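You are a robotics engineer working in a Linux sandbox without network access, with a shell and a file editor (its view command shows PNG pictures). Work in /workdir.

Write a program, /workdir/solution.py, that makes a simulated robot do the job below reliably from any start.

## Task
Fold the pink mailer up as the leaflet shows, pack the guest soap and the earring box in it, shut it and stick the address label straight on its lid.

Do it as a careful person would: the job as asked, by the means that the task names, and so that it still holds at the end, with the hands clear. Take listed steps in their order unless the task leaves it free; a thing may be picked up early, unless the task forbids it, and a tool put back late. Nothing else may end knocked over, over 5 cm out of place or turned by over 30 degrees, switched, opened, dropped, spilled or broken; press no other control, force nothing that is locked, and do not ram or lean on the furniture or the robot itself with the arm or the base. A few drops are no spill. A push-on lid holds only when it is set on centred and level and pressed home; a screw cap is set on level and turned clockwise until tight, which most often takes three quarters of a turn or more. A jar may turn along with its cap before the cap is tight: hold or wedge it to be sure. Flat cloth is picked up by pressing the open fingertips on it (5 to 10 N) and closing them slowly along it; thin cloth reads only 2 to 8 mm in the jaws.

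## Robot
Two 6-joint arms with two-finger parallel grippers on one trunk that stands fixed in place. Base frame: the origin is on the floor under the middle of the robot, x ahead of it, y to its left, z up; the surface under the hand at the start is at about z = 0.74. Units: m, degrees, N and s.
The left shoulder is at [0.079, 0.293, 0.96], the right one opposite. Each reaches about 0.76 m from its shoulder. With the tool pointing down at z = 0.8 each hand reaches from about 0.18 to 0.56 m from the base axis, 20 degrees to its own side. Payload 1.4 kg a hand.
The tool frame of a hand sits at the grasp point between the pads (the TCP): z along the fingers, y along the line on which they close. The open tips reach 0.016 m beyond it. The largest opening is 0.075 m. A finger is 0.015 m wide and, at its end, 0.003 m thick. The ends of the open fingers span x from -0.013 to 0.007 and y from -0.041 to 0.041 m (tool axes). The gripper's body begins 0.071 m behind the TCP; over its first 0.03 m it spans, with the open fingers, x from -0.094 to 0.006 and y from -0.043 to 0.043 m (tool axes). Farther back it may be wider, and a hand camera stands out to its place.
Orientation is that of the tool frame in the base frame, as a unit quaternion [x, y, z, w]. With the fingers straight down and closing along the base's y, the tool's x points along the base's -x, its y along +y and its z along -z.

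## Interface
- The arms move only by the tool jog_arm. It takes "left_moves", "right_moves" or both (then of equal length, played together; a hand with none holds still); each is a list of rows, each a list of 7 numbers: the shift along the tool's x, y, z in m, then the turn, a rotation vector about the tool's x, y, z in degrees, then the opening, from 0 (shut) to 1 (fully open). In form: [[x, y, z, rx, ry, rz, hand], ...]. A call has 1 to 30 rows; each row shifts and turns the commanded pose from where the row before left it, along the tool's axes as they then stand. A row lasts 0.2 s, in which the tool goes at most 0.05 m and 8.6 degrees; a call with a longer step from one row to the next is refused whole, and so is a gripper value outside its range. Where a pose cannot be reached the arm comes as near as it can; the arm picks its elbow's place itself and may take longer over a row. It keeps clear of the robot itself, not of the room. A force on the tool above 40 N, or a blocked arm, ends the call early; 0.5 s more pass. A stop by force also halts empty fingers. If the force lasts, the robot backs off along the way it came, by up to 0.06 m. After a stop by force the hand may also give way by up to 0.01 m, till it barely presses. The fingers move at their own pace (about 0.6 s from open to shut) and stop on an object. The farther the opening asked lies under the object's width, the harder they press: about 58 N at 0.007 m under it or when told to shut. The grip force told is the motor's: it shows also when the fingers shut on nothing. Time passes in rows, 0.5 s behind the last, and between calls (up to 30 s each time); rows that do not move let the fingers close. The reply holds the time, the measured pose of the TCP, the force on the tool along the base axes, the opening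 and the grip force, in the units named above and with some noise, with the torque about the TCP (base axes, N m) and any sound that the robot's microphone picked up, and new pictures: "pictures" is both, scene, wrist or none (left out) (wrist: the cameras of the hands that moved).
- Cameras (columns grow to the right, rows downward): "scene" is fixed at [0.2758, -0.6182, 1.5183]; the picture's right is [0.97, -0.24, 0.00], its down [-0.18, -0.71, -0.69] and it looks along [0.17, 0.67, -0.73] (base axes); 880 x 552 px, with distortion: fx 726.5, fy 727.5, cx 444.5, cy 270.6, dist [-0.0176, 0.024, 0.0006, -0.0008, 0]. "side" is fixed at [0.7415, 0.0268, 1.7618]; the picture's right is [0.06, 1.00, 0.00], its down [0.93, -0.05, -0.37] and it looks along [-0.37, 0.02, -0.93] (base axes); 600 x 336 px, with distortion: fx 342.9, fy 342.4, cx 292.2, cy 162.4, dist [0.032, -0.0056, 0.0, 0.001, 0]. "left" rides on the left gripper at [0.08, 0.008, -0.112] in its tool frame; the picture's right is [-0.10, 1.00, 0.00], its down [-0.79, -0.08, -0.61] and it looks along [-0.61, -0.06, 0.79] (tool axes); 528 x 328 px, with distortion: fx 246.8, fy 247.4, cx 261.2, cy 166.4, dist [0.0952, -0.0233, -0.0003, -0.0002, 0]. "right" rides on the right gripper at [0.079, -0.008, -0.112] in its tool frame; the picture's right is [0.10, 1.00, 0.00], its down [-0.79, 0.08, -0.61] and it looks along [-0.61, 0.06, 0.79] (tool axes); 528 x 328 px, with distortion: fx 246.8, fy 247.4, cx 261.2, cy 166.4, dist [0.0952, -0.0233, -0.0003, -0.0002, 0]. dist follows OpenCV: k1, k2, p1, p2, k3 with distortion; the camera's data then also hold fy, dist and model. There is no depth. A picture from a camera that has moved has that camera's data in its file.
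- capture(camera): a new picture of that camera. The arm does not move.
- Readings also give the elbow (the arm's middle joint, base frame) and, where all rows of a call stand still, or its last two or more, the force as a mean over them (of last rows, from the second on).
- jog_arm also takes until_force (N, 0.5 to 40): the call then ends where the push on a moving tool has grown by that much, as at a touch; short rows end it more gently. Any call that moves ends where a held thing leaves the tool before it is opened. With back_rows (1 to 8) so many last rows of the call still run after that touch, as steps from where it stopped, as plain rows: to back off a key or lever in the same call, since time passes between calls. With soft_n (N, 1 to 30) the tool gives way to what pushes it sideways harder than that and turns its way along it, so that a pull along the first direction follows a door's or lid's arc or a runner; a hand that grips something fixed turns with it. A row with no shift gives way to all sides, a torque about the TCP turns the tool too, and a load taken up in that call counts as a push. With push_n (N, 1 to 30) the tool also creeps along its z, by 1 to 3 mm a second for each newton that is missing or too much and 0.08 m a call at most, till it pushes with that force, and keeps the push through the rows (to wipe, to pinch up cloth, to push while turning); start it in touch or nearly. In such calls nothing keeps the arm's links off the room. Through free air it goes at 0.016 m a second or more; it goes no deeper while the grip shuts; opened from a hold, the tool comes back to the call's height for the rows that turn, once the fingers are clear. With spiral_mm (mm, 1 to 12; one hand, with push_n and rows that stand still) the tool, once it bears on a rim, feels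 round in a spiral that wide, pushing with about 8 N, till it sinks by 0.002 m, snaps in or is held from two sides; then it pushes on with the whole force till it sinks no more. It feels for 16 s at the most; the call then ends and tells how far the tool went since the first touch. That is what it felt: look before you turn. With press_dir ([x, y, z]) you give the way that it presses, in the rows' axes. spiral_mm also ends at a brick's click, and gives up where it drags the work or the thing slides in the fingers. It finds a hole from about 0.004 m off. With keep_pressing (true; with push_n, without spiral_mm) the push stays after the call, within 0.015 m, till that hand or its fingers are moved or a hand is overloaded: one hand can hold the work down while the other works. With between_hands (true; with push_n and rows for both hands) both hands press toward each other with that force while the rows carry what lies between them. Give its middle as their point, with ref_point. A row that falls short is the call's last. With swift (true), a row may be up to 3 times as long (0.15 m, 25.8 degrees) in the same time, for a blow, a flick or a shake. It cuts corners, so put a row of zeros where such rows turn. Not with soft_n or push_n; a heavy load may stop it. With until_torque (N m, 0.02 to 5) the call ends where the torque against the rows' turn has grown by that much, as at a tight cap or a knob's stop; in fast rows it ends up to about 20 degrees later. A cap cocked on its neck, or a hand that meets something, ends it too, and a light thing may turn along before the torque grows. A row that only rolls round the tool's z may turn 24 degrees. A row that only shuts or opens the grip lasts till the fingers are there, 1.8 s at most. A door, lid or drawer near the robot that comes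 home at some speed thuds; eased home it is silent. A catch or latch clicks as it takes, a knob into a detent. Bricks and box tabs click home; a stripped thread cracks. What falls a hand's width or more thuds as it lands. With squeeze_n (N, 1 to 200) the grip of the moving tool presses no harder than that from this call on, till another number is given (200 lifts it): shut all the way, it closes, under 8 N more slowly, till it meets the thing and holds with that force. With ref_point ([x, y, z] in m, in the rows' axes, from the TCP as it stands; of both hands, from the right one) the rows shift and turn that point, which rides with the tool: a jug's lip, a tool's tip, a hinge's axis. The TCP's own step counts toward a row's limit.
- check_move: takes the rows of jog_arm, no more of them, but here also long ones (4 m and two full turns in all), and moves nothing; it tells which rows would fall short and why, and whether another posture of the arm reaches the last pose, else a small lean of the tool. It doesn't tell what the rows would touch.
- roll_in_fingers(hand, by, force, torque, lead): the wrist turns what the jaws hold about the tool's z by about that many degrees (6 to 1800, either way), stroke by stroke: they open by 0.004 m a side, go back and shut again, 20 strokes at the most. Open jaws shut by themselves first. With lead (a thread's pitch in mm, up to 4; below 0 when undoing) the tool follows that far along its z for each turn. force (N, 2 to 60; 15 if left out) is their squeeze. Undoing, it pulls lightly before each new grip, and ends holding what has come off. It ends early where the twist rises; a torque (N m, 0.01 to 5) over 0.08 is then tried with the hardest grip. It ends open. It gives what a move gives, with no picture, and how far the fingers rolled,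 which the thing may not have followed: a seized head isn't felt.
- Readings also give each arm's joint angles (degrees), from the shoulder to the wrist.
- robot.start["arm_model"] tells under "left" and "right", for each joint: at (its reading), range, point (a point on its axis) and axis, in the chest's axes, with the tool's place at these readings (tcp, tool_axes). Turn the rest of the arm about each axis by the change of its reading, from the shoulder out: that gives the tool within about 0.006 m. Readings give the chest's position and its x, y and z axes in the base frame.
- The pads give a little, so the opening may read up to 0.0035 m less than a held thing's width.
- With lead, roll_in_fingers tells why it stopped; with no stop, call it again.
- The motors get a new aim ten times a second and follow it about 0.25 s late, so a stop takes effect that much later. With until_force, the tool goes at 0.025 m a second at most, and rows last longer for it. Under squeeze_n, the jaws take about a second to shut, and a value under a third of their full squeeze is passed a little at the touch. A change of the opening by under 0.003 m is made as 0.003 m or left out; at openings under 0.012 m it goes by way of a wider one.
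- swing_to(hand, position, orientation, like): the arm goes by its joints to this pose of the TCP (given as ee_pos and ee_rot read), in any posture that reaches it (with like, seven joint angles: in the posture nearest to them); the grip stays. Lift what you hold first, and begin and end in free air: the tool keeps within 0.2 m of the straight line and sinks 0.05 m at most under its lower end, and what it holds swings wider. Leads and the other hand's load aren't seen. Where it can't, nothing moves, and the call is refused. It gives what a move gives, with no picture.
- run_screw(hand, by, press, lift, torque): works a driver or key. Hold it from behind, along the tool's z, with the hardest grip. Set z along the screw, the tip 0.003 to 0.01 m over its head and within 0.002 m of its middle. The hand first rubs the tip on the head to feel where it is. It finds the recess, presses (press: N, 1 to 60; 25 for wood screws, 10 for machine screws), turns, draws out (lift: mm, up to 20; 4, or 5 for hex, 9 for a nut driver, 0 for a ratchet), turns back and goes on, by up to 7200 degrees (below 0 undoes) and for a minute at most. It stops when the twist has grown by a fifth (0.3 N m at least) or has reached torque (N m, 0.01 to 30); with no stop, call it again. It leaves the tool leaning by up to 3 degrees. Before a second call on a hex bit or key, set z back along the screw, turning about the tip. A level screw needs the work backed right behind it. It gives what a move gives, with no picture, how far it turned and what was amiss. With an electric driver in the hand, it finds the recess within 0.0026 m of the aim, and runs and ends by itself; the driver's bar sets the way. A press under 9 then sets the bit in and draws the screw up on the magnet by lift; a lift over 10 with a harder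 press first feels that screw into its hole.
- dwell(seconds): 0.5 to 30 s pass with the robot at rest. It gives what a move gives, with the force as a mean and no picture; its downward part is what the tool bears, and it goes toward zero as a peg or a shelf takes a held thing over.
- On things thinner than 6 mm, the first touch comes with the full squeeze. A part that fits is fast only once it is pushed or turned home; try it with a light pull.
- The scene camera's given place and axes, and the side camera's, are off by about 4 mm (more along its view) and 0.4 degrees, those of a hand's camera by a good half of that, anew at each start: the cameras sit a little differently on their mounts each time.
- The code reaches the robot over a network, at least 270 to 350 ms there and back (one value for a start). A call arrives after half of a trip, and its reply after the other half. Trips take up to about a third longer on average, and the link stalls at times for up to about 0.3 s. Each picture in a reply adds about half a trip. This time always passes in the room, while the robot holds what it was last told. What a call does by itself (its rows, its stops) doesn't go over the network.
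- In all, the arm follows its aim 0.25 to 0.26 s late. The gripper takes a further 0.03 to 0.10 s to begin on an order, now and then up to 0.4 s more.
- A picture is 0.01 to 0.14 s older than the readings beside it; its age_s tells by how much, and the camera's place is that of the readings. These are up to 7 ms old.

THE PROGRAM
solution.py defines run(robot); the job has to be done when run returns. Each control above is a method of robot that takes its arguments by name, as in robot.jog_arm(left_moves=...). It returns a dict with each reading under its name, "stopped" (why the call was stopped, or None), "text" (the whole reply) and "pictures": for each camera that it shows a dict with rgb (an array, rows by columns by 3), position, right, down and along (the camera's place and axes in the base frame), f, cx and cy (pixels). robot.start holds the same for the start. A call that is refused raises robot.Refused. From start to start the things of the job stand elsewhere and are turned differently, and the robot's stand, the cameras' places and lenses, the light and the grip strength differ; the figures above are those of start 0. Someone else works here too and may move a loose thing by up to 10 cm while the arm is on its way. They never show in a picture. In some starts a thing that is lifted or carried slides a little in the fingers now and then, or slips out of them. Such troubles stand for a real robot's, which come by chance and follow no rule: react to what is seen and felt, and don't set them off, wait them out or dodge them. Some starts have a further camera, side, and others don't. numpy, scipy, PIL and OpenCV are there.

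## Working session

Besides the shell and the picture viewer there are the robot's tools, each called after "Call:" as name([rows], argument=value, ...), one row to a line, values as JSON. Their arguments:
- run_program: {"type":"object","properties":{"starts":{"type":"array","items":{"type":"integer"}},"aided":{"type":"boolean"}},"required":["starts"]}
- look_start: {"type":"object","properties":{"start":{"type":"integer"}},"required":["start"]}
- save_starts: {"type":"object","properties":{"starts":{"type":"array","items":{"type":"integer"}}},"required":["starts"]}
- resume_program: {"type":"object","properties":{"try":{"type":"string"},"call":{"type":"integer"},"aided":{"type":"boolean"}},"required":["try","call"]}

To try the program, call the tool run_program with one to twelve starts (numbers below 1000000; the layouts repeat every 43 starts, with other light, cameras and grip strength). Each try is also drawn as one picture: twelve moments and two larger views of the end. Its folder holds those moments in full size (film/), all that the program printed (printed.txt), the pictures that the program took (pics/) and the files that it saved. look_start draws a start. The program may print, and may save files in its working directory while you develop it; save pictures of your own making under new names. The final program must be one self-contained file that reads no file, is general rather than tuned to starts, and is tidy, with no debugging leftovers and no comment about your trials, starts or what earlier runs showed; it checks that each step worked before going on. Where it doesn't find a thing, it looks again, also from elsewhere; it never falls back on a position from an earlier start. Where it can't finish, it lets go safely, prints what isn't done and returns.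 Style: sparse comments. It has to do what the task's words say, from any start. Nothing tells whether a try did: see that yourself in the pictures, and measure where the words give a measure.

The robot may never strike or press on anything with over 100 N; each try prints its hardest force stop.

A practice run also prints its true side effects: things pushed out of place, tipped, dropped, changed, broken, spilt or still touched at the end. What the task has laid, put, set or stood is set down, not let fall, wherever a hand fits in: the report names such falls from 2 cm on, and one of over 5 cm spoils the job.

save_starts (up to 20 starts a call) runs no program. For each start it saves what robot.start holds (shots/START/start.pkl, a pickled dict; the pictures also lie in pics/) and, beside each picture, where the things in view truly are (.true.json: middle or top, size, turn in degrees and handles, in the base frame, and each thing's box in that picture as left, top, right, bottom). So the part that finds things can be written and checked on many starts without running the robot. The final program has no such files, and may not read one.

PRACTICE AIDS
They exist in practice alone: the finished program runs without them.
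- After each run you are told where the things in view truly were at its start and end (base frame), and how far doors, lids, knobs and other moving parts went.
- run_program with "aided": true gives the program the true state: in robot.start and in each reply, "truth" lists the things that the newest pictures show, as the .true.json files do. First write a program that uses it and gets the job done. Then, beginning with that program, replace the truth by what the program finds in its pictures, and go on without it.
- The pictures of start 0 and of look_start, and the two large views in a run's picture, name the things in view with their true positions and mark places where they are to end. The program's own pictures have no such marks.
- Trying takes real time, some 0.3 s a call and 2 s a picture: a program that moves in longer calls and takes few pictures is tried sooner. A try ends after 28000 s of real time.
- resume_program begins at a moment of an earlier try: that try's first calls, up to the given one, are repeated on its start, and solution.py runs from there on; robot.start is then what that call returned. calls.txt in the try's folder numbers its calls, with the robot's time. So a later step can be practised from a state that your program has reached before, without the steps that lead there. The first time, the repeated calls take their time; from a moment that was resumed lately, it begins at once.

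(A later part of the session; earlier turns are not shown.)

```bash
cd /workdir; cat dev/harness.py; cat /tmp/ts.py; cat /tmp/b1.py; cat /tmp/b2.py; cat /tmp/all.sh; cat /tmp/rep.py
```

```text
"dev only: logging proxy, offline stand-in, clearance model"
import sys,os,time,pickle,glob,traceback; sys.path.insert(0,'/workdir/dev')
from core import *
import common
np.set_printoptions(suppress=True,precision=1,linewidth=220)
AB={'front wall':'front','back wall':'back','lid':'lid','tuck flap':'tuck'}
for h in HANDS:
    for a,b in (('front ear','front ear'),('back ear','back ear'),('lid wing','wing'),('outer wall','wall'),('wall top','top'),('inner wall','inner')): AB[f'{h} {a}']=f'{h} {b}'
short=lambda n:(''.join(w[0] for w in n.split()).upper()+('g' if 'wing' in n else '')) if ' ' in n else n[0].upper()
def startno():
    m=re.search(r'start(\d+)',os.getcwd()); return int(m.group(1)) if m else 20
def truth_of(r):
    A={};M=None;O={}
    for t in r.get('truth') or []:
        n=t['name']
        if n=='pink mailer': M=t
        elif n.startswith('pink mailer ') and 'now' in t: A[AB.get(n[12:],n[12:])]=t['now']
        else: O[n]=t
    return M,A,O
def capsules(arm,q,gap):
    T,P,ax=arm.chain(q); C=[]; g=gap/2
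    t=lambda *p:at(T,p)
    for s in (1,-1):
        C+=[('tip',t(-1,s*(g+2),12),t(-8,s*(g+4),-12),4),('finger',t(-8,s*(g+5),-15),t(-15,s*(g+10),-62),13),('finger',t(-18,s*(g+4),-15),t(-62,s*(g+8),-66),10)]
        C+=[('body',t(-16,s*24,-93),t(-72,s*24,-93),24)]
    C+=[('cam',t(80,0,-112),t(88,0,-124),20),('stalk',t(0,0,-125),t(80,0,-122),8),('motor',t(-43,0,-115),P[5],33),('j5',P[5],P[4],36),('j4',P[4],P[3],38),('fore',P[3],P[2],36),('upper',P[2],P[1],40)]
    return C
def segd(a,b,c,d):
    s=np.linspace(0,1,12)[:,None]; P=a+(b-a)*s; e=d-c; u=np.clip((P-c)@e/(e@e+1e-9),0,1); return np.linalg.norm(P-c-u[:,None]*e,axis=1).min()
def clearance(arms,q,gap):
    L,R=[capsules(arms[h],q[h],gap[h]) for h in HANDS]
    A,B=[np.array([[c[1],c[2]] for c in C]) for C in (L,R)]; ra,rb=[np.array([c[3] for c in C]) for C in (L,R)]
    P=A[:,None,:1]+(A[:,None,1:]-A[:,None,:1])*np.linspace(0,1,12)[:,None]; c=B[None,:,:1]; e=B[None,:,1:]-c
    u=np.clip(((P-c)*e).sum(-1,keepdims=True)/((e*e).sum(-1,keepdims=True)+1e-9),0,1); D=np.linalg.norm(P-c-u*e,axis=-1).min(-1)-ra[:,None]-rb
    lk=np.array([c[0] in('j4','j5','fore','motor') for c in L]); D=D-10*(lk[:,None]&lk)
    i,k=np.unravel_index(D.argmin(),D.shape); best=(round(D[i,k]),L[i][0],R[k][0])
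    for h in HANDS: best=min(best,(round(arms[h].room(q[h]))+25,h,'BASE'))
    return best
class Proxy:
    def __init__(s,robot,n0=0):
        s.rb=robot; s.start=robot.start; s.Refused=robot.Refused; s.n=n0; s.log=[]; s.f=open('log.txt','w'); s.job=None; s.t0=time.time(); s.M=None; s.A={}; s.O=truth_of(robot.start)[2]; s.seen={}; s.last=robot.start; s.states={}; s.fresh={}; s.force=False; s.sights=[]
        s.log.append(dict(robot.start,n=n0,tag='start',M=None))
    def say(s,*a): print(*a,file=s.f,flush=True)
    def __getattr__(s,name):
        def call(**k):
            s.snap()
            strip=s.force and name=='jog_arm' and k.get('pictures')=='none'
            if strip: k['pictures']='wrist'
            r=getattr(s.rb,name)(**k); s.n+=1
            if name!='capture': s.fresh={}
            s.fresh.update({t['name']:t for t in r.get('truth') or []})
            s.note(name,r,k); r=dict(r); r['pictures']={} if strip else dict(r.get('pictures') or {}); return r
        return call
    def snap(s):
        j=s.job
        if j is not None:
            try: s.states[s.n]=pickle.dumps({k:v for k,v in j.__dict__.items() if k not in('robot','reply')})
            except Exception as e: pass
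    def note(s,name,r,k):
        st=[f for f in traceback.extract_stack() if not f.filename.endswith('harness.py') and f.name not in('play','move','<module>','run','<lambda>','view','_run_code','_run_module_code','run_path','_run_module_as_main')]
        tag=f'{st[-1].name}:{st[-1].lineno}' if st else ''
        if 'left_ee_pos' in r: s.last=r
        M,A,O=truth_of(r); s.A.update(A); j=s.job; out=[f"{s.n} {s.last['clock']:.0f}s {tag}"]; Mj=getattr(j,'M',None)
        if j is not None and Mj is not None and name!='capture':
            keep=j.reply; j.reply=s.last
            for h in HANDS:
                if h+'_moves' in k or name!='jog_arm':
                    out.append(f"{h[0]}{at(inv(Mj)@j.tool(h),TIP)} F{np.round(Mj[:3,:3].T@np.array(s.last[h+'_contact_force'])).astype(int)} w{j.width(h):.1f}")
            j.reply=keep
        if M is not None and Mj is not None:
            d=inv(Mj)@flat_pose(1000*M['centre'][0],1000*M['centre'][1],M['yaw']); out.append(f"M({d[0,3]:.0f},{d[1,3]:.0f},{yaw_of(d):.0f}"+(f",t{M['tilt']})" if M['tilt'] else ')'))
        s.O.update(O)
        for n,t in O.items():
            if n in('guest soap','earring box','address label','label feeder') and Mj is not None:
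                d=inv(Mj)@getattr(j,'bias',np.eye(4))@pose(1000*np.array(t['centre']),rot(Z*t['yaw'])); w=f"{n.split()[-1]}({d[0,3]:.0f},{d[1,3]:.0f},{d[2,3]:.0f},{yaw_of(d):.0f},t{t['tilt']})"
                key=(tuple(np.round(t['centre'],3)),round(t['yaw']),t['tilt'])
                if s.seen.setdefault(n,key)!=key: out.append(w); s.seen[n]=key
        out.append(' '.join(f"{short(n)}={v:.0f}" for n,v in sorted(A.items())))
        if r.get('stopped'): out.append('STOP '+r['stopped'][11:75])
        for key,v in r.items():
            if 'reach' in key or 'heard' in key or 'sound' in key or 'hits' in key or 'microphone' in key: out.append(f'!! {key[:22]}: {str(v)[:150]}')
        s.say(*out); s.log.append(dict({**s.last,'pictures':{}},**r,n=s.n,tag=tag,M=Mj,wall=time.time()-s.t0,kw=k,A=dict(s.A)))
    def close(s):
        s.snap(); s.say('wall',round(time.time()-s.t0)); pickle.dump(s.log,open('log.pkl','wb')); pickle.dump(s.states,open('states.pkl','wb')); pickle.dump(s.sights,open('sights.pkl','wb'))
def runjob(robot,cls,script,resume=None):
    p=Proxy(robot,resume[1] if resume else 0)
    if resume:
        j=cls.__new__(cls); j.__dict__.update(pickle.loads(pickle.load(open(f'/workdir/runs/{resume[0]}/states.pkl','rb'))[resume[1]])); j.robot=p; j.reply=robot.start
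        if 'left_ee_pos' not in j.reply: j.reply=p.last=[e for e in pickle.load(open(f'/workdir/runs/{resume[0]}/log.pkl','rb')) if e['n']==resume[1]][0]
    else: j=cls(p)
    p.job=j
    if isinstance(robot,Fake): robot.proxy=p
    try: script(j)
    except Exception:
        p.say(traceback.format_exc()[-900:])
        if isinstance(robot,Fake): traceback.print_exc()
    p.close()
class Fake:
    "arms follow the rows exactly; reports reach and arm-arm clearance"
    class Refused(Exception): pass
    worst=(999,); warn=24
    def __init__(s,start,resume=None):
        st,T=common.load(start%43); s.start=dict(st); s.pics=st['pictures']; rig=Rig(s); s.arms=rig.arms; s.T=dict(rig.aim); s.n=0
        if resume:
            s.start=dict([e for e in pickle.load(open(f'/workdir/runs/{resume[0]}/log.pkl','rb')) if e['n']==resume[1]][0]); s.n=resume[1]
            S=pickle.loads(pickle.load(open(f'/workdir/runs/{resume[0]}/states.pkl','rb'))[resume[1]]); s.T=dict(S['aim']); s.arms=S['arms']
        s.r={k:v for k,v in s.start.items() if k.startswith(HANDS) and 'reach' not in k}; s.r.update(clock=0,pictures={},stopped=None); s.trace=[]
    def jog_arm(s,**k):
        r=dict(s.r); s.n+=1; n=max(len(k.get(h+'_moves',[])) for h in HANDS); q={h:np.array(r[h+'_joint angles'])[Arm.JOINTS] for h in HANDS}; worst=(999,); assert 0<n<=30
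        for i in range(n):
            for h in HANDS:
                if h+'_moves' not in k: continue
                row=np.array(k[h+'_moves'][i]); assert np.linalg.norm(row[:3])<=0.05 and (np.linalg.norm(row[3:6])<=8.6),row
                s.T[h]=s.T[h]@nudge(row[:6]*[1000,1000,1000,1,1,1]); r[h+'_width']=row[6]*0.075
                try: q[h]=s.arms[h].joints_for(s.T[h],q[h],-0.3) if not s.arms[h].error.any() else s.arms[h].solve(s.T[h],q[h])
                except Unreachable: print('SHORT',s.n,i,h,q[h])
            gap={h:r[h+'_width']*1000 for h in HANDS}; worst=min(worst,clearance(s.arms,q,gap)+(i,)); s.trace.append((s.n,dict(q),gap))
        s.worst=min(s.worst,worst)
        if worst[0]<s.warn: print("call",getattr(getattr(s,"proxy",None),"n",s.n-1)+1,'clearance',worst)
        for h in HANDS: r[h+'_joint angles']=np.insert(q[h],2,0); r[h+'_ee_pos']=s.T[h][:3,3]/1000; r[h+'_ee_rot']=Rotation.from_matrix(s.T[h][:3,:3]).as_quat()
        r['clock']+=0.2*n+0.9; s.r=r; return r
    def capture(s,camera): return {'pictures':{camera:s.pics.get(camera,s.pics['scene'])}}
    def dwell(s,seconds): return s.r
    def swing_to(s,**k): return s.r
import sys,os; sys.path.insert(0,'/workdir/dev')
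from first import *
from sim import Sim
import job
M=flat_pose(402,10,-95)
def make(T0=60,mu=.7,L0=0,k=1,wing=(102,103),things=((-33,8),(31,8)),kl=1,imp=100,noslip=0):
    A={'front':90,'back':90,'tuck':T0,'lid':L0}
    for h,w in zip(HANDS,wing): A.update({h+' front ear':90,h+' back ear':90,h+' wall':90,h+' top':90,h+' inner':90,h+' wing':w})
    th={n:M@pose((*p,3),rot(Z*90)) for n,p in zip(('guest soap','earring box'),things)}
    sim=Sim(4,M=M,mu=mu,mucard=0.4,angles=A,things=th,impratio=imp,noslip=noslip)
    for n in ('front','back'): i=sim.names.index(n); sim.m.jnt_stiffness[sim.hj[i]]*=20; sim.m.dof_damping[sim.m.jnt_dofadr[sim.hj[i]]]*=40; sim.m.dof_armature[sim.m.jnt_dofadr[sim.hj[i]]]=3e-4
    sim.linear('lid',4.3*k*kl); sim.linear('tuck',4.3*k)
    if L0<9: sim.shift[sim.names.index('lid')]=0
    if T0<9: sim.shift[sim.names.index('tuck')]=0
    return sim
def jobfor(sim,out,dx=0,dy=0,dz=0,dl=0,verbose=0):
    class J(Job):
        SWEEP=110; DWELL=1
        def note(j,e): out.append(str(e)); return e
        def locate(j,*a,**k):
            m=sim.mailer(); j.M=flat_pose(m[0,3],m[1,3],yaw_of(m))@pose((dx,dy,dz)); j.angles.update(sim.angles()); j.angles['lid']+=dl
        def run(j,*s,**k):
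            k.pop('pictures',0); r=Job.run(j,*s,**k); a=sim.angles(); m=inv(M)@sim.mailer(); t=np.degrees(np.arccos(min(1,m[2,2])))
            out.append(f"{a['lid']:.0f}/{a['tuck']:.0f}"+(f"t{t:.0f}" if t>2 else '')+(f"(w{j.width('left'):.0f},y{m[1,3]:.0f})" if verbose else '')+(' '+j.reply.get('hits','') if verbose>1 else '')); return r
    j=J(sim); j.locate(); return j
def start(sim,j):
    for h in HANDS:
        T=j.aside(h).path[-1]; q=sim.arms[h].joints_for(T); sim.q[h]=q; sim.aim[h]=T; j.aim[h]=T; sim.d.qpos[sim.jq[h]]=np.radians(q); sim.lag[h]=[]
    sim.advance(.1,sim.q,sim.q); j.reply=sim.reply()
def trial(dx=0,dy=0,dz=0,dl=0,verbose=0,film=0,**kw):
    sim=make(**kw); out=[]; j=jobfor(sim,out,dx,dy,dz,dl,verbose); start(sim,j)
    if film or verbose>1: sim.film=[]
    j.shut_lid('left'); m=inv(M)@sim.mailer(); a=sim.angles(); tip=at(panel_poses(a)['tuck'],(0,267,1.5))
    if film: sim.sheet(M,range(2,9),(0,0,100),(-1,-.25,.2),20,300)
    return ('OK ' if tip[1]>-50 and tip[2]<59 else 'NO ')+' '.join(out)+f' M{m[:2,3].round()} {yaw_of(m):.0f}'
CASES=[dict(),dict(mu=.55),dict(mu=.9),dict(dy=6),dict(dy=-6),dict(dz=4),dict(dz=-4),dict(k=1.4),dict(k=.7),dict(dl=6,dy=-4),dict(dl=-6,dy=4),dict(L0=-6,T0=50,mu=.6),dict(L0=10,T0=68),dict(dx=4,dz=3,dy=4,mu=.6,k=1.3),dict(dx=-4,dz=-3,dy=-4,mu=.6,k=1.3),dict(kl=1.5,mu=.6)]
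def one(kw):
    kw=dict(kw)
    for k in list(kw):
        if hasattr(PAR,k): setattr(PAR,k,kw.pop(k))
    try: return trial(**kw)
    except Exception as e: return 'NO '+repr(e)+traceback.format_exc()[-200:]
def batch(cases,**common):
    import multiprocessing as mp
    with mp.Pool(2) as p: R=p.map(one,[{**c,**common} for c in cases],1)
    for c,r in zip(cases,R): print(r,c)
    print(common,sum(r.startswith('OK') for r in R),'/',len(R))
if __name__=='__main__':
    t=time.time(); print(trial(verbose=2,film=1)); print(time.time()-t)
import sys; sys.path.insert(0,'/tmp')
from ts import *
for a in sys.argv[1:]: batch(CASES,**eval('dict('+a+')'))
import sys; sys.path.insert(0,'/tmp')
import ts; from ts import *
kw=eval('dict('+sys.argv[1]+')'); calls=eval(sys.argv[2])
for k in list(kw):
    if hasattr(PAR,k): setattr(PAR,k,kw.pop(k))
e={k:kw.pop(k) for k in ('dx','dy','dz','dl') if k in kw}
sim=make(**kw); out=[]; j=jobfor(sim,out,verbose=2,**e); start(sim,j); sim.film=[]
o=j.run
def run(*a,**k):
    r=o(*a,**k); print(out[-1],*[f"{h[0]} {M[:3,:3].T@j.reply[h+'_contact_force']} {at(inv(M)@j.tool(h),TIP)}" for h in HANDS]); return r
j.run=run
j.shut_lid('left'); sim.sheet(M,calls,(0,0,100),(-1,-.1,.1),20,260)
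cd /workdir; export OMP_NUM_THREADS=1
for n in "$@"; do python3 dev/dry.py $n > /tmp/dry_$n.txt 2>&1; done
import re,sys
for n in range(43):
    L=open(f'/tmp/d_start{n}/log.txt').read().split('\n'); o=open(f'/tmp/dry_{n}.txt').read().split('\n'); tag={l.split()[0]:l.split()[2] for l in L if re.match(r'\d+ \d+s \S',l)}
    out=[]; seen={}
    for l in o:
        m=re.match(r"call (\d+) clearance \((-?\d+), '(\w+)', '(\w+)'",l)
        if m: k=tag.get(m.group(1),'?').split(':')[0]; seen[k]=min(seen.get(k,(99,)),(int(m.group(2)),m.group(3)[:2]+m.group(4)[:2]))
        elif l.startswith('SHORT'): seen['SHORT '+tag.get(l.split()[1],'?')]=(0,'')
        elif 'Error' in l: out.append(l[:100])
    out+=[f'{k}{v[0]}{v[1]}' for k,v in seen.items()]+sorted(set(l[8:130] for l in L if l.startswith('TROUBLE')))
    if out or not any('labelled' in l for l in L): print(n,o[-2].split()[-1],*out)
```

```bash
cd /workdir; export OMP_NUM_THREADS=1; time python3 /tmp/b1.py "verbose=1,mu=0.85" 2>&1 | cut -c1-260; grep -n "def shut_lid" -A42 dev/job_ctx19a.py
```

```text
OK 0/56(w-2,y-0) 0/55(w-2,y1) 0/54(w-2,y1) 11/113(w56,y1) 37/110(w56,y1) 34/114(w42,y1) 51/114(w41,y2) 61/114(w41,y2) 68/114(w40,y2) 70/103(w54,y7) 69/103(w54,y6) M[3. 6.] -3 {}
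OK 0/56(w-2,y-0) 0/55(w-2,y1) 0/54(w-2,y1) 11/113(w56,y1) 37/110(w56,y1) 34/114(w42,y1) 51/114(w41,y2) 61/114(w41,y2) 68/114(w40,y2) 70/103(w54,y7) 69/103(w54,y6) M[3. 6.] -3 {'mu': 0.55}
OK 0/56(w-2,y-0) 0/55(w-2,y1) 0/54(w-2,y1) 11/113(w56,y1) 37/110(w56,y1) 34/114(w42,y1) 51/114(w41,y2) 61/114(w41,y2) 68/114(w40,y2) 70/103(w54,y7) 69/103(w54,y6) M[3. 6.] -3 {'mu': 0.9}
OK 0/56(w-2,y-0) 0/55(w-2,y1) 0/54(w-2,y1) 13/114(w56,y1) 40/111(w56,y1) 38/114(w38,y1) 55/114(w38,y3) 66/114(w38,y4) 73/114(w37,y5) 73/102(w51,y7) 73/102(w51,y7) M[3. 7.] -3 {'dy': 6}
OK 0/56(w-2,y-0) 0/55(w-2,y1) 0/54(w-2,y1) 11/111(w56,y1) 35/108(w56,y1) 32/114(w45,y1) 48/114(w44,y0) 57/114(w44,y-0) 64/114(w43,y-0) 66/104(w57,y6) 66/104(w57,y6) M[4. 6.] -3 {'dy': -6}
OK 0/56(w-2,y-0) 0/55(w-2,y0) 0/54(w-2,y-0) 9/110(w56,y0) 34/109(w56,y0) 31/114(w40,y0) 48/114(w40,y0) 59/114(w39,y0) 67/114(w39,y1) 69/103(w53,y1) 69/103(w53,y1) M[0. 1.] -0 {'dz': 4}
OK 0/56(w-2,y-0) 0/55(w-2,y2) 0/54(w-2,y2) 15/114(w56,y2) 39/111(w56,y2) 37/114(w43,y3) 54/114(w43,y3) 63/114(w42,y3) 70/114(w41,y4) 69/103(w55,y6) 69/103(w55,y6) M[-1.  6.] -2 {'dz': -4}
OK 0/55(w-2,y-0) 0/54(w-2,y1) 0/54(w-2,y1) 14/107(w56,y1) 38/104(w56,y1) 35/110(w43,y1) 52/109(w43,y2) 62/109(w43,y3) 69/110(w42,y3) 70/102(w56,y5) 70/102(w56,y5) M[3. 5.] -2 {'k': 1.4}
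OK 0/57(w-2,y-0) 0/56(w-2,y1) 0/55(w-2,y1) 11/114(w56,y1) 36/114(w56,y1) 35/114(w42,y1) 52/114(w41,y2) 62/114(w40,y2) 69/114(w40,y2) 70/103(w54,y6) 70/103(w54,y5) M[3. 5.] -3 {'k': 0.7}
NO 0/56(w-2,y-0) 0/55(w-2,y1) 0/54(w-2,y1) 0/54(w56,y1) 4/65(w56,y1) 4/65(w51,y-0) 21/64(w51,y-3) 31/64(w51,y-4) 39/64(w51,y-5) 32/58(w65,y-5) 32/57(w65,y-6) M[ 1. -6.] 1 {'dl': 6, 'dy': -4}
OK 0/56(w-2,y-0) 0/55(w-2,y1) 0/54(w-2,y1) 16/107(w56,y1) 47/101(w56,y1) 44/109(w33,y1) 62/108(w32,y4) 72/107(w32,y6) 78/107(w31,y9) 77/99(w45,y10) 77/99(w45,y10) M[ 5. 10.] -5 {'dl': -6, 'dy': 4}
OK -3/46(w-2,y-0) -4/45(w-2,y1) -4/44(w-2,y1) 17/106(w56,y1) 41/102(w56,y1) 37/114(w33,y2) 57/110(w34,y3) 68/109(w34,y4) 74/110(w33,y6) 75/101(w47,y10) 75/101(w47,y9) M[5. 9.] -5 {'L0': -6, 'T0': 50, 'mu': 0.6}
OK 7/64(w-2,y-0) 6/63(w-2,y1) 6/62(w-2,y1) 11/113(w56,y1) 33/114(w56,y1) 32/114(w46,y1) 48/114(w45,y1) 58/114(w45,y1) 65/114(w44,y2) 65/104(w58,y5) 64/104(w58,y4) M[2. 4.] -2 {'L0': 10, 'T0': 68}
OK 0/55(w-2,y-0) 0/54(w-2,y0) 0/54(w-2,y0) 12/107(w56,y0) 38/105(w56,y0) 35/112(w39,y0) 52/110(w39,y1) 64/109(w40,y1) 72/110(w39,y2) 72/102(w53,y2) 72/102(w53,y2) M[1. 2.] -1 {'dx': 4, 'dz': 3, 'dy': 4, 'mu': 0.6, 'k': 1.3}
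OK 0/55(w-2,y-0) 0/54(w-2,y0) 0/54(w-2,y-0) 15/109(w56,y-0) 39/104(w56,y2) 36/112(w44,y3) 52/112(w44,y3) 61/112(w43,y3) 67/112(w42,y3) 69/103(w56,y7) 68/103(w56,y8) M[8. 8.] -3 {'dx': -4, 'dz': -3, 'dy': -4, 'mu': 0.6, 'k': 1.3}
OK 0/56(w-2,y-0) 0/55(w-2,y1) 0/54(w-2,y1) 10/114(w56,y1) 36/112(w56,y1) 34/114(w42,y1) 50/114(w41,y2) 60/114(w41,y2) 67/114(w40,y2) 68/103(w54,y7) 66/104(w54,y6) M[3. 6.] -3 {'kl': 1.5, 'mu': 0.6}
{'verbose': 1, 'mu': 0.85} 15 / 16
729:    def shut_lid(self, hand):
730-        """Pinches lid and tuck flap together, steers the flap in behind the front wall and presses the lid home."""
731-        s, R = SIDE[hand], upright(-SIDE[hand] * X, 30)
732-
733-        def astride(lid, gap, tuck=114):
734-            tilt = rot(X * max(0, lid - 32))
735-            return at(panel_poses({"back": 90, "lid": lid, "tuck": tuck})["tuck"], (s * 50, 252, 0)) + tilt[:, 1] * gap / 2, tilt @ R
736-
737-        thrust = lambda lid: 3.5 * vec(0, sin(lid), -cos(lid))
738-        lid = self.lid_angle()
739-        p, axes = astride(lid, 52)
740-        stroke = Stroke(self, hand, axes, gap=52).arrive(p + 48 * Z, 200)
741-        self.run(stroke.to(p, step=10).wait(1))
742-        for angle in np.arange(lid, max(lid, 30) + 1, 6):
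743-            stroke.to(*astride(angle, 52, np.interp(angle, (0, 14, 30), (122, 124, 118))), force=thrust(angle))
744-        self.run(stroke.wait(1))
745-        stroke.gap = 0
746-        self.run(stroke.wait(4), squeeze_n=9)
747-        for angle in (36, 42, 48, 53, 58, 62, 66):
748-            stroke.to(*astride(angle, 40), force=thrust(angle), step=9)
749-        self.run(stroke.wait(1))
750-        self.angles.update(lid=62, tuck=114)
751-        self.locate("lid")
752-        lid = np.clip(self.angles["lid"], 52, 72)
753-        press = self.pin(OTHER[hand], on_lid(lid, -s * 52, 190), 0, 130, lean=33, tilt=0, above=20, down=False)
754-        for angle in np.linspace(lid, 76, 3):
755-            press.to(on_lid(angle, -s * 52, 190), force=-4 * Z, step=6)
756-        self.run(press.wait(1), stroke.to(rows=len(press.path) + 2))
757-        stroke.rebase(True).gap = self.width(hand)
758-        self.run(stroke.to(gap=stroke.gap + 14, rows=2).wait(1).by(-45 * stroke.R[:, 2], step=15), squeeze_n=200)
759-        for angle in (80, 84, 87):
760-            press.to(on_lid(angle, -s * 52, 190), force=-6 * Z, step=5)
761-        self.run(press.wait(1))
762-        self.angles.update(lid=84, tuck=96)
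763-        self.press_lid(press)
764-
765-    def press_lid(self, *pins):
766-        """Presses a lid whose flaps are in home along its front edge, with both hands."""
767-        lid = min(90, self.lid_angle())
768-        busy = [pin.hand for pin in pins]
769-        pins += tuple(self.pin(hand, on_lid(lid, 52 * s), 0, 130, lean=33, tilt=0, above=22, down=False)
770-                      for hand, s in SIDE.items() if hand not in busy)
771-        self.run(*pins)
real	0m50.252s
user	1m36.576s
sys	0m0.297s
```

```bash
cd /workdir; python3 dev/show.py 056 "shut_lid|press_lid|## " 2>&1 | cut -c1-250 | grep -v "## \(prepare\|arrange\|make_\)" | head -90
```

```text
== 056_start131

== 056_start134

== 056_start135

231 675s shut_lid:741 l[-47 32 147] F[1 6 3] w52 M(-7,-4,0) B=90 F=90 L=5 LBE=89 LFE=89 LI=97 LT=82 LW=90 LWg=102 RBE=90 RFE=90 RI=102 RT=77 RW=90 RWg=103 T=115
232 678s shut_lid:744 l[-47 0 116] F[0 4 5] w52 M(-7,-4,0) L=28
233 680s shut_lid:746 l[-47 1 116] F[0 2 4] w49 M(-7,-2,0) soap(-50,-9,12,-88,t0) box(13,-6,12,87,t0) L=31
234 687s shut_lid:749 l[-47 -18 81] F[-1 -4 3] w20 M(-7,18,-4) soap(-49,12,12,-91,t0) box(14,10,12,83,t0) L=76 T=101
237 690s shut_lid:756 l[-50 -36 85] F[-1 -1 1] w0 r[184 -47 194] F[-1 1 0] w0 M(-11,9,-2) soap(-53,2,12,-90,t0) box(9,1,12,85,t0) STOP row 1 (left hand): the held thing left the tool; the commanded p L=78
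238 693s shut_lid:756 l[-46 -16 84] F[-2 -4 4] w0 r[52 -28 82] F[0 0 3] w0 M(-10,25,-6) soap(-53,23,12,-95,t0) box(10,16,12,80,t0) T=98
239 696s shut_lid:758 l[-70 -35 116] F[1 4 -2] w14 M(-9,28,-7) soap(-53,27,12,-96,t0) box(10,19,12,79,t0) 
240 699s shut_lid:761 r[57 -33 65] F[1 1 3] w0 M(-9,28,-7) 
241 702s press_lid:771 l[-50 -31 95] F[-1 1 2] w0 r[56 -33 65] F[4 -2 0] w0 M(-9,28,-7) 
242 704s press_lid:775 l[-51 -35 63] F[0 0 1] w0 r[55 -38 62] F[0 0 2] w0 M(-9,28,-7) 
243 707s press_lid:778 l[-63 -42 50] F[1 -1 1] w0 r[76 -51 47] F[0 1 1] w0 M(-9,28,-7) 
244 710s press_lid:779 l[-63 -42 50] F[0 -3 1] w0 r[77 -51 47] F[-1 0 0] w0 M(-9,28,-7) 
245 712s press_lid:781 l[-53 -32 116] F[-1 1 -3] w0 r[54 -36 115] F[-3 3 -1] w0 M(-9,28,-7) 
254 727s press_lid:771 l[-49 -32 105] F[0 1 1] w0 r[48 -30 104] F[-1 1 3] w0 M(-8,-5,1) 
255 730s press_lid:775 l[-48 -37 81] F[-5 -3 25] w0 r[55 -37 75] F[12 -2 35] w0 M(-8,-5,1) L=80
256 733s press_lid:778 l[-49 -37 82] F[-2 1 20] w0 r[57 -37 78] F[5 1 25] w0 M(-8,-4,1) soap(-49,-13,12,-88,t0) 
257 754s press_lid:779 l[-50 -38 79] F[-1 1 15] w0 r[56 -38 76] F[2 0 20] w0 M(-9,-5,1) soap(-40,-12,12,-90,t0) box(12,-11,12,87,t0) L=82 LWg=113
258 756s press_lid:781 l[-48 -36 132] F[-1 -1 -2] w0 r[54 -37 129] F[0 0 -3] w0 M(-9,-5,1) LWg=102
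260 764s shut_lid:741 l[-41 -9 83] F[0 -1 9] w51 M(-5,10,-3) soap(-36,6,12,-94,t0) box(15,3,12,84,t0) B=87 L=62 T=116
261 766s shut_lid:744 l[-41 -6 84] F[1 -3 7] w52 M(-5,12,-3) soap(-37,8,12,-94,t0) box(15,5,12,84,t0) L=59
262 768s shut_lid:746 l[-41 -5 84] F[0 -4 4] w51 M(-5,12,-3) soap(-37,9,12,-94,t0) box(15,5,12,83,t0) B=89
263 775s shut_lid:749 l[-41 18 122] F[0 5 7] w57 M(-5,16,-3,t8) soap(-37,13,21,-94,t8) box(14,10,21,83,t8) L=39 T=102
264 780s shut_lid:749 l[-42 -9 91] F[0 3 2] w58 M(-6,15,-3) soap(-37,11,12,-94,t0) box(14,8,12,83,t0) L=56 T=100
267 784s shut_lid:756 l[-45 -20 83] F[0 -2 2] w48 r[54 -24 93] F[0 -1 2] w0 M(-14,20,1) soap(-45,13,12,-90,t0) box(8,14,12,88,t0) STOP row 11 (left hand): the held thing left the tool; the commanded L=69 T=84
268 787s shut_lid:756 l[-46 -23 79] F[0 1 2] w5 r[54 -28 82] F[0 0 1] w0 M(-13,23,0) soap(-44,16,12,-91,t0) box(8,16,12,87,t0) L=82 T=68
269 790s shut_lid:758 l[-69 -43 109] F[-1 4 -2] w19 M(-13,29,-1) soap(-45,22,12,-92,t0) box(8,22,12,85,t0) L=72
270 792s shut_lid:761 r[57 -33 65] F[1 0 2] w0 M(-12,30,0) soap(-44,23,12,-92,t0) box(8,23,12,86,t0) T=72
271 795s press_lid:771 l[-49 -28 100] F[1 0 1] w0 r[57 -33 65] F[0 0 3] w0 M(-12,30,0) soap(-44,23,12,-91,t0) 
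272 798s press_lid:775 l[-51 -36 65] F[0 -2 2] w0 r[55 -38 62] F[1 0 3] w0 M(-13,31,0) box(9,23,12,86,t0) T=75
273 801s press_lid:778 l[-61 -45 48] F[0 3 2] w0 r[80 -48 44] F[0 1 -1] w0 M(-12,33,-1) soap(-45,25,12,-92,t0) box(9,24,12,85,t0) 
274 832s press_lid:779 l[-61 -44 48] F[1 0 0] w0 r[80 -49 44] F[0 0 -1] w0 M(-12,33,-1) 
TROUBLE a pose lies beyond a joint's range ['close_lid:790', 'shut_lid:763', 'press_lid:60', 'press_
282 845s shut_lid:741 l[-46 -18 99] F[0 1 3] w52 M(-8,5,-2) soap(-40,-0,12,-93,t0) box(13,-3,12,84,t0) B=91 L=69 T=69
283 847s shut_lid:744 l[-46 -9 98] F[1 -6 1] w52 M(-7,14,-5) soap(-40,9,12,-96,t0) box(13,4,12,81,t0) 
284 852s shut_lid:746 l[-46 -4 99] F[0 4 1] w0 M(-6,27,-9) soap(-41,27,12,-100,t0) box(13,17,12,76,t0) L=73
TROUBLE a pose is out of reach ['close_lid:790', 'shut_lid:748', 'to:66', 'joints_for:549']
== 056_start138

== 056_start141

== 056_start143

== 056_start146

== 056_start151

== 056_start156

== 056_start158

== 056_start164

== 056_start169

258 748s shut_lid:741 l[-43 55 159] F[-4 -1 11] w52 M(1,17,-1,t10) soap(-36,-0,21,91,t10) box(30,3,20,90,t10) B=89 F=90 LBE=89 LFE=89 LI=97 LT=82 LW=90 LWg=101 RBE=90 RFE=90 RI=101 RT=78 RW=90 RWg=103 T=107
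259 751s shut_lid:744 l[-44 28 124] F[-1 2 11] w52 M(2,36,-1,t51) soap(-35,40,35,90,t51) box(31,47,27,90,t51) B=86 L=83 T=70
260 756s shut_lid:746 l[-48 7 115] F[-2 -6 0] w0 M(-1,47,-10) soap(-36,52,11,82,t0) box(32,53,11,81,t0) B=90 L=61 T=53
261 762s shut_lid:749 l[-48 -22 78] F[-1 0 3] w0 M(-0,49,-11) soap(-34,54,11,81,t0) box(34,54,11,80,t0) L=73 T=63
266 768s shut_lid:756 l[-47 -26 76] F[0 2 0] w0 r[54 -29 81] F[1 -1 2] w0 M(-4,54,-11) soap(-40,57,11,80,t0) box(32,58,11,79,t0) L=75 T=67
267 771s shut_lid:758 l[-71 -47 109] F[2 4 -2] w14 M(-5,55,-11) 
268 774s shut_lid:761 r[57 -34 63] F[0 1 3] w0 M(-4,59,-8) soap(-40,60,11,83,t0) box(32,65,11,81,t0) T=69
269 776s press_lid:771 l[-50 -34 94] F[-1 -5 0] w0 r[57 -33 63] F[1 0 2] w0 M(-3,59,-8) 
270 779s press_lid:775 l[-51 -36 64] F[0 -2 2] w0 r[57 -40 60] F[1 1 2] w0 M(-3,60,-8) soap(-40,61,11,83,t0) box(32,66,11,82,t0) L=68 T=71
271 782s press_lid:778 l[-63 -47 52] F[0 -5 0] w0 r[81 -52 43] F[-2 1 1] w0 M(-4,61,-7) soap(-40,61,11,84,t0) T=66
272 785s press_lid:779 l[-63 -47 52] F[0 -5 1] w0 r[82 -52 42] F[-1 0 0] w0 M(-4,61,-7) 
273 787s press_lid:781 l[-53 -38 116] F[0 -1 -3] w0 r[57 -38 113] F[-3 2 -1] w0 M(-6,63,-8) soap(-43,63,11,83,t0) box(30,67,11,81,t0) L=46
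277 796s shut_lid:741 l[-46 -17 102] F[1 -6 1] w52 M(-0,26,-4) soap(-37,24,11,88,t0) box(36,34,11,86,t0) L=61 T=68
278 798s shut_lid:744 l[-46 -7 103] F[1 -8 0] w52 M(2,34,-7) soap(-35,33,11,85,t0) box(39,39,11,83,t0) 
279 803s shut_lid:746 l[-47 -4 102] F[1 2 1] w0 M(2,42,-10) soap(-34,43,11,82,t0) box(40,46,11,80,t0) L=69 T=66
280 810s shut_lid:749 l[-48 -25 77] F[0 5 0] w0 M(2,47,-12) soap(-35,47,11,80,t0) box(40,49,11,79,t0) T=68
281 812s shut_lid:749 l[-48 -23 75] F[0 5 -1] w0 M(2,51,-13) soap(-34,52,11,79,t0) box(41,52,11,77,t0) 
286 819s shut_lid:756 l[-47 -25 77] F[0 0 1] w0 r[58 -28 79] F[2 0 3] w0 M(-14,66,-14) soap(-51,65,11,78,t0) box(30,67,11,76,t0) L=58 T=70
287 822s shut_lid:758 l[-72 -48 106] F[-1 6 -1] w14 M(-14,66,-14) soap(-51,66,11,78,t0) box(29,68,11,76,t0) 
288 824s shut_lid:761 r[61 -31 62] F[1 0 3] w0 M(-15,67,-14) soap(-52,67,11,78,t0) L=56
289 826s press_lid:771 l[-46 -30 94] F[2 -8 -1] w0 r[60 -31 62] F[1 0 2] w0 M(-15,67,-15) soap(-52,68,11,78,t0) box(28,68,11,76,t0) 
290 829s press_lid:775 l[-47 -41 57] F[-3 6 0] w0 r[60 -36 59] F[-1 0 1] w0 M(-16,68,-15) soap(-53,68,11,78,t0) box(27,69,11,76,t0) L=51 T=67
291 832s press_lid:778 l[-53 -65 35] F[0 -3 -2] w0 r[89 -45 39] F[-2 1 1] w0 M(-16,68,-15) 
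292 853s press_lid:779 l[-53 -64 36] F[0 1 0] w0 r[90 -46 38] F[1 0 -1] w0 M(-16,68,-15) 
293 855s press_lid:781 l[-49 -42 109] F[1 -1 -2] w0 r[60 -35 112] F[-1 0 -4] w0 M(-16,68,-15) L=49
```

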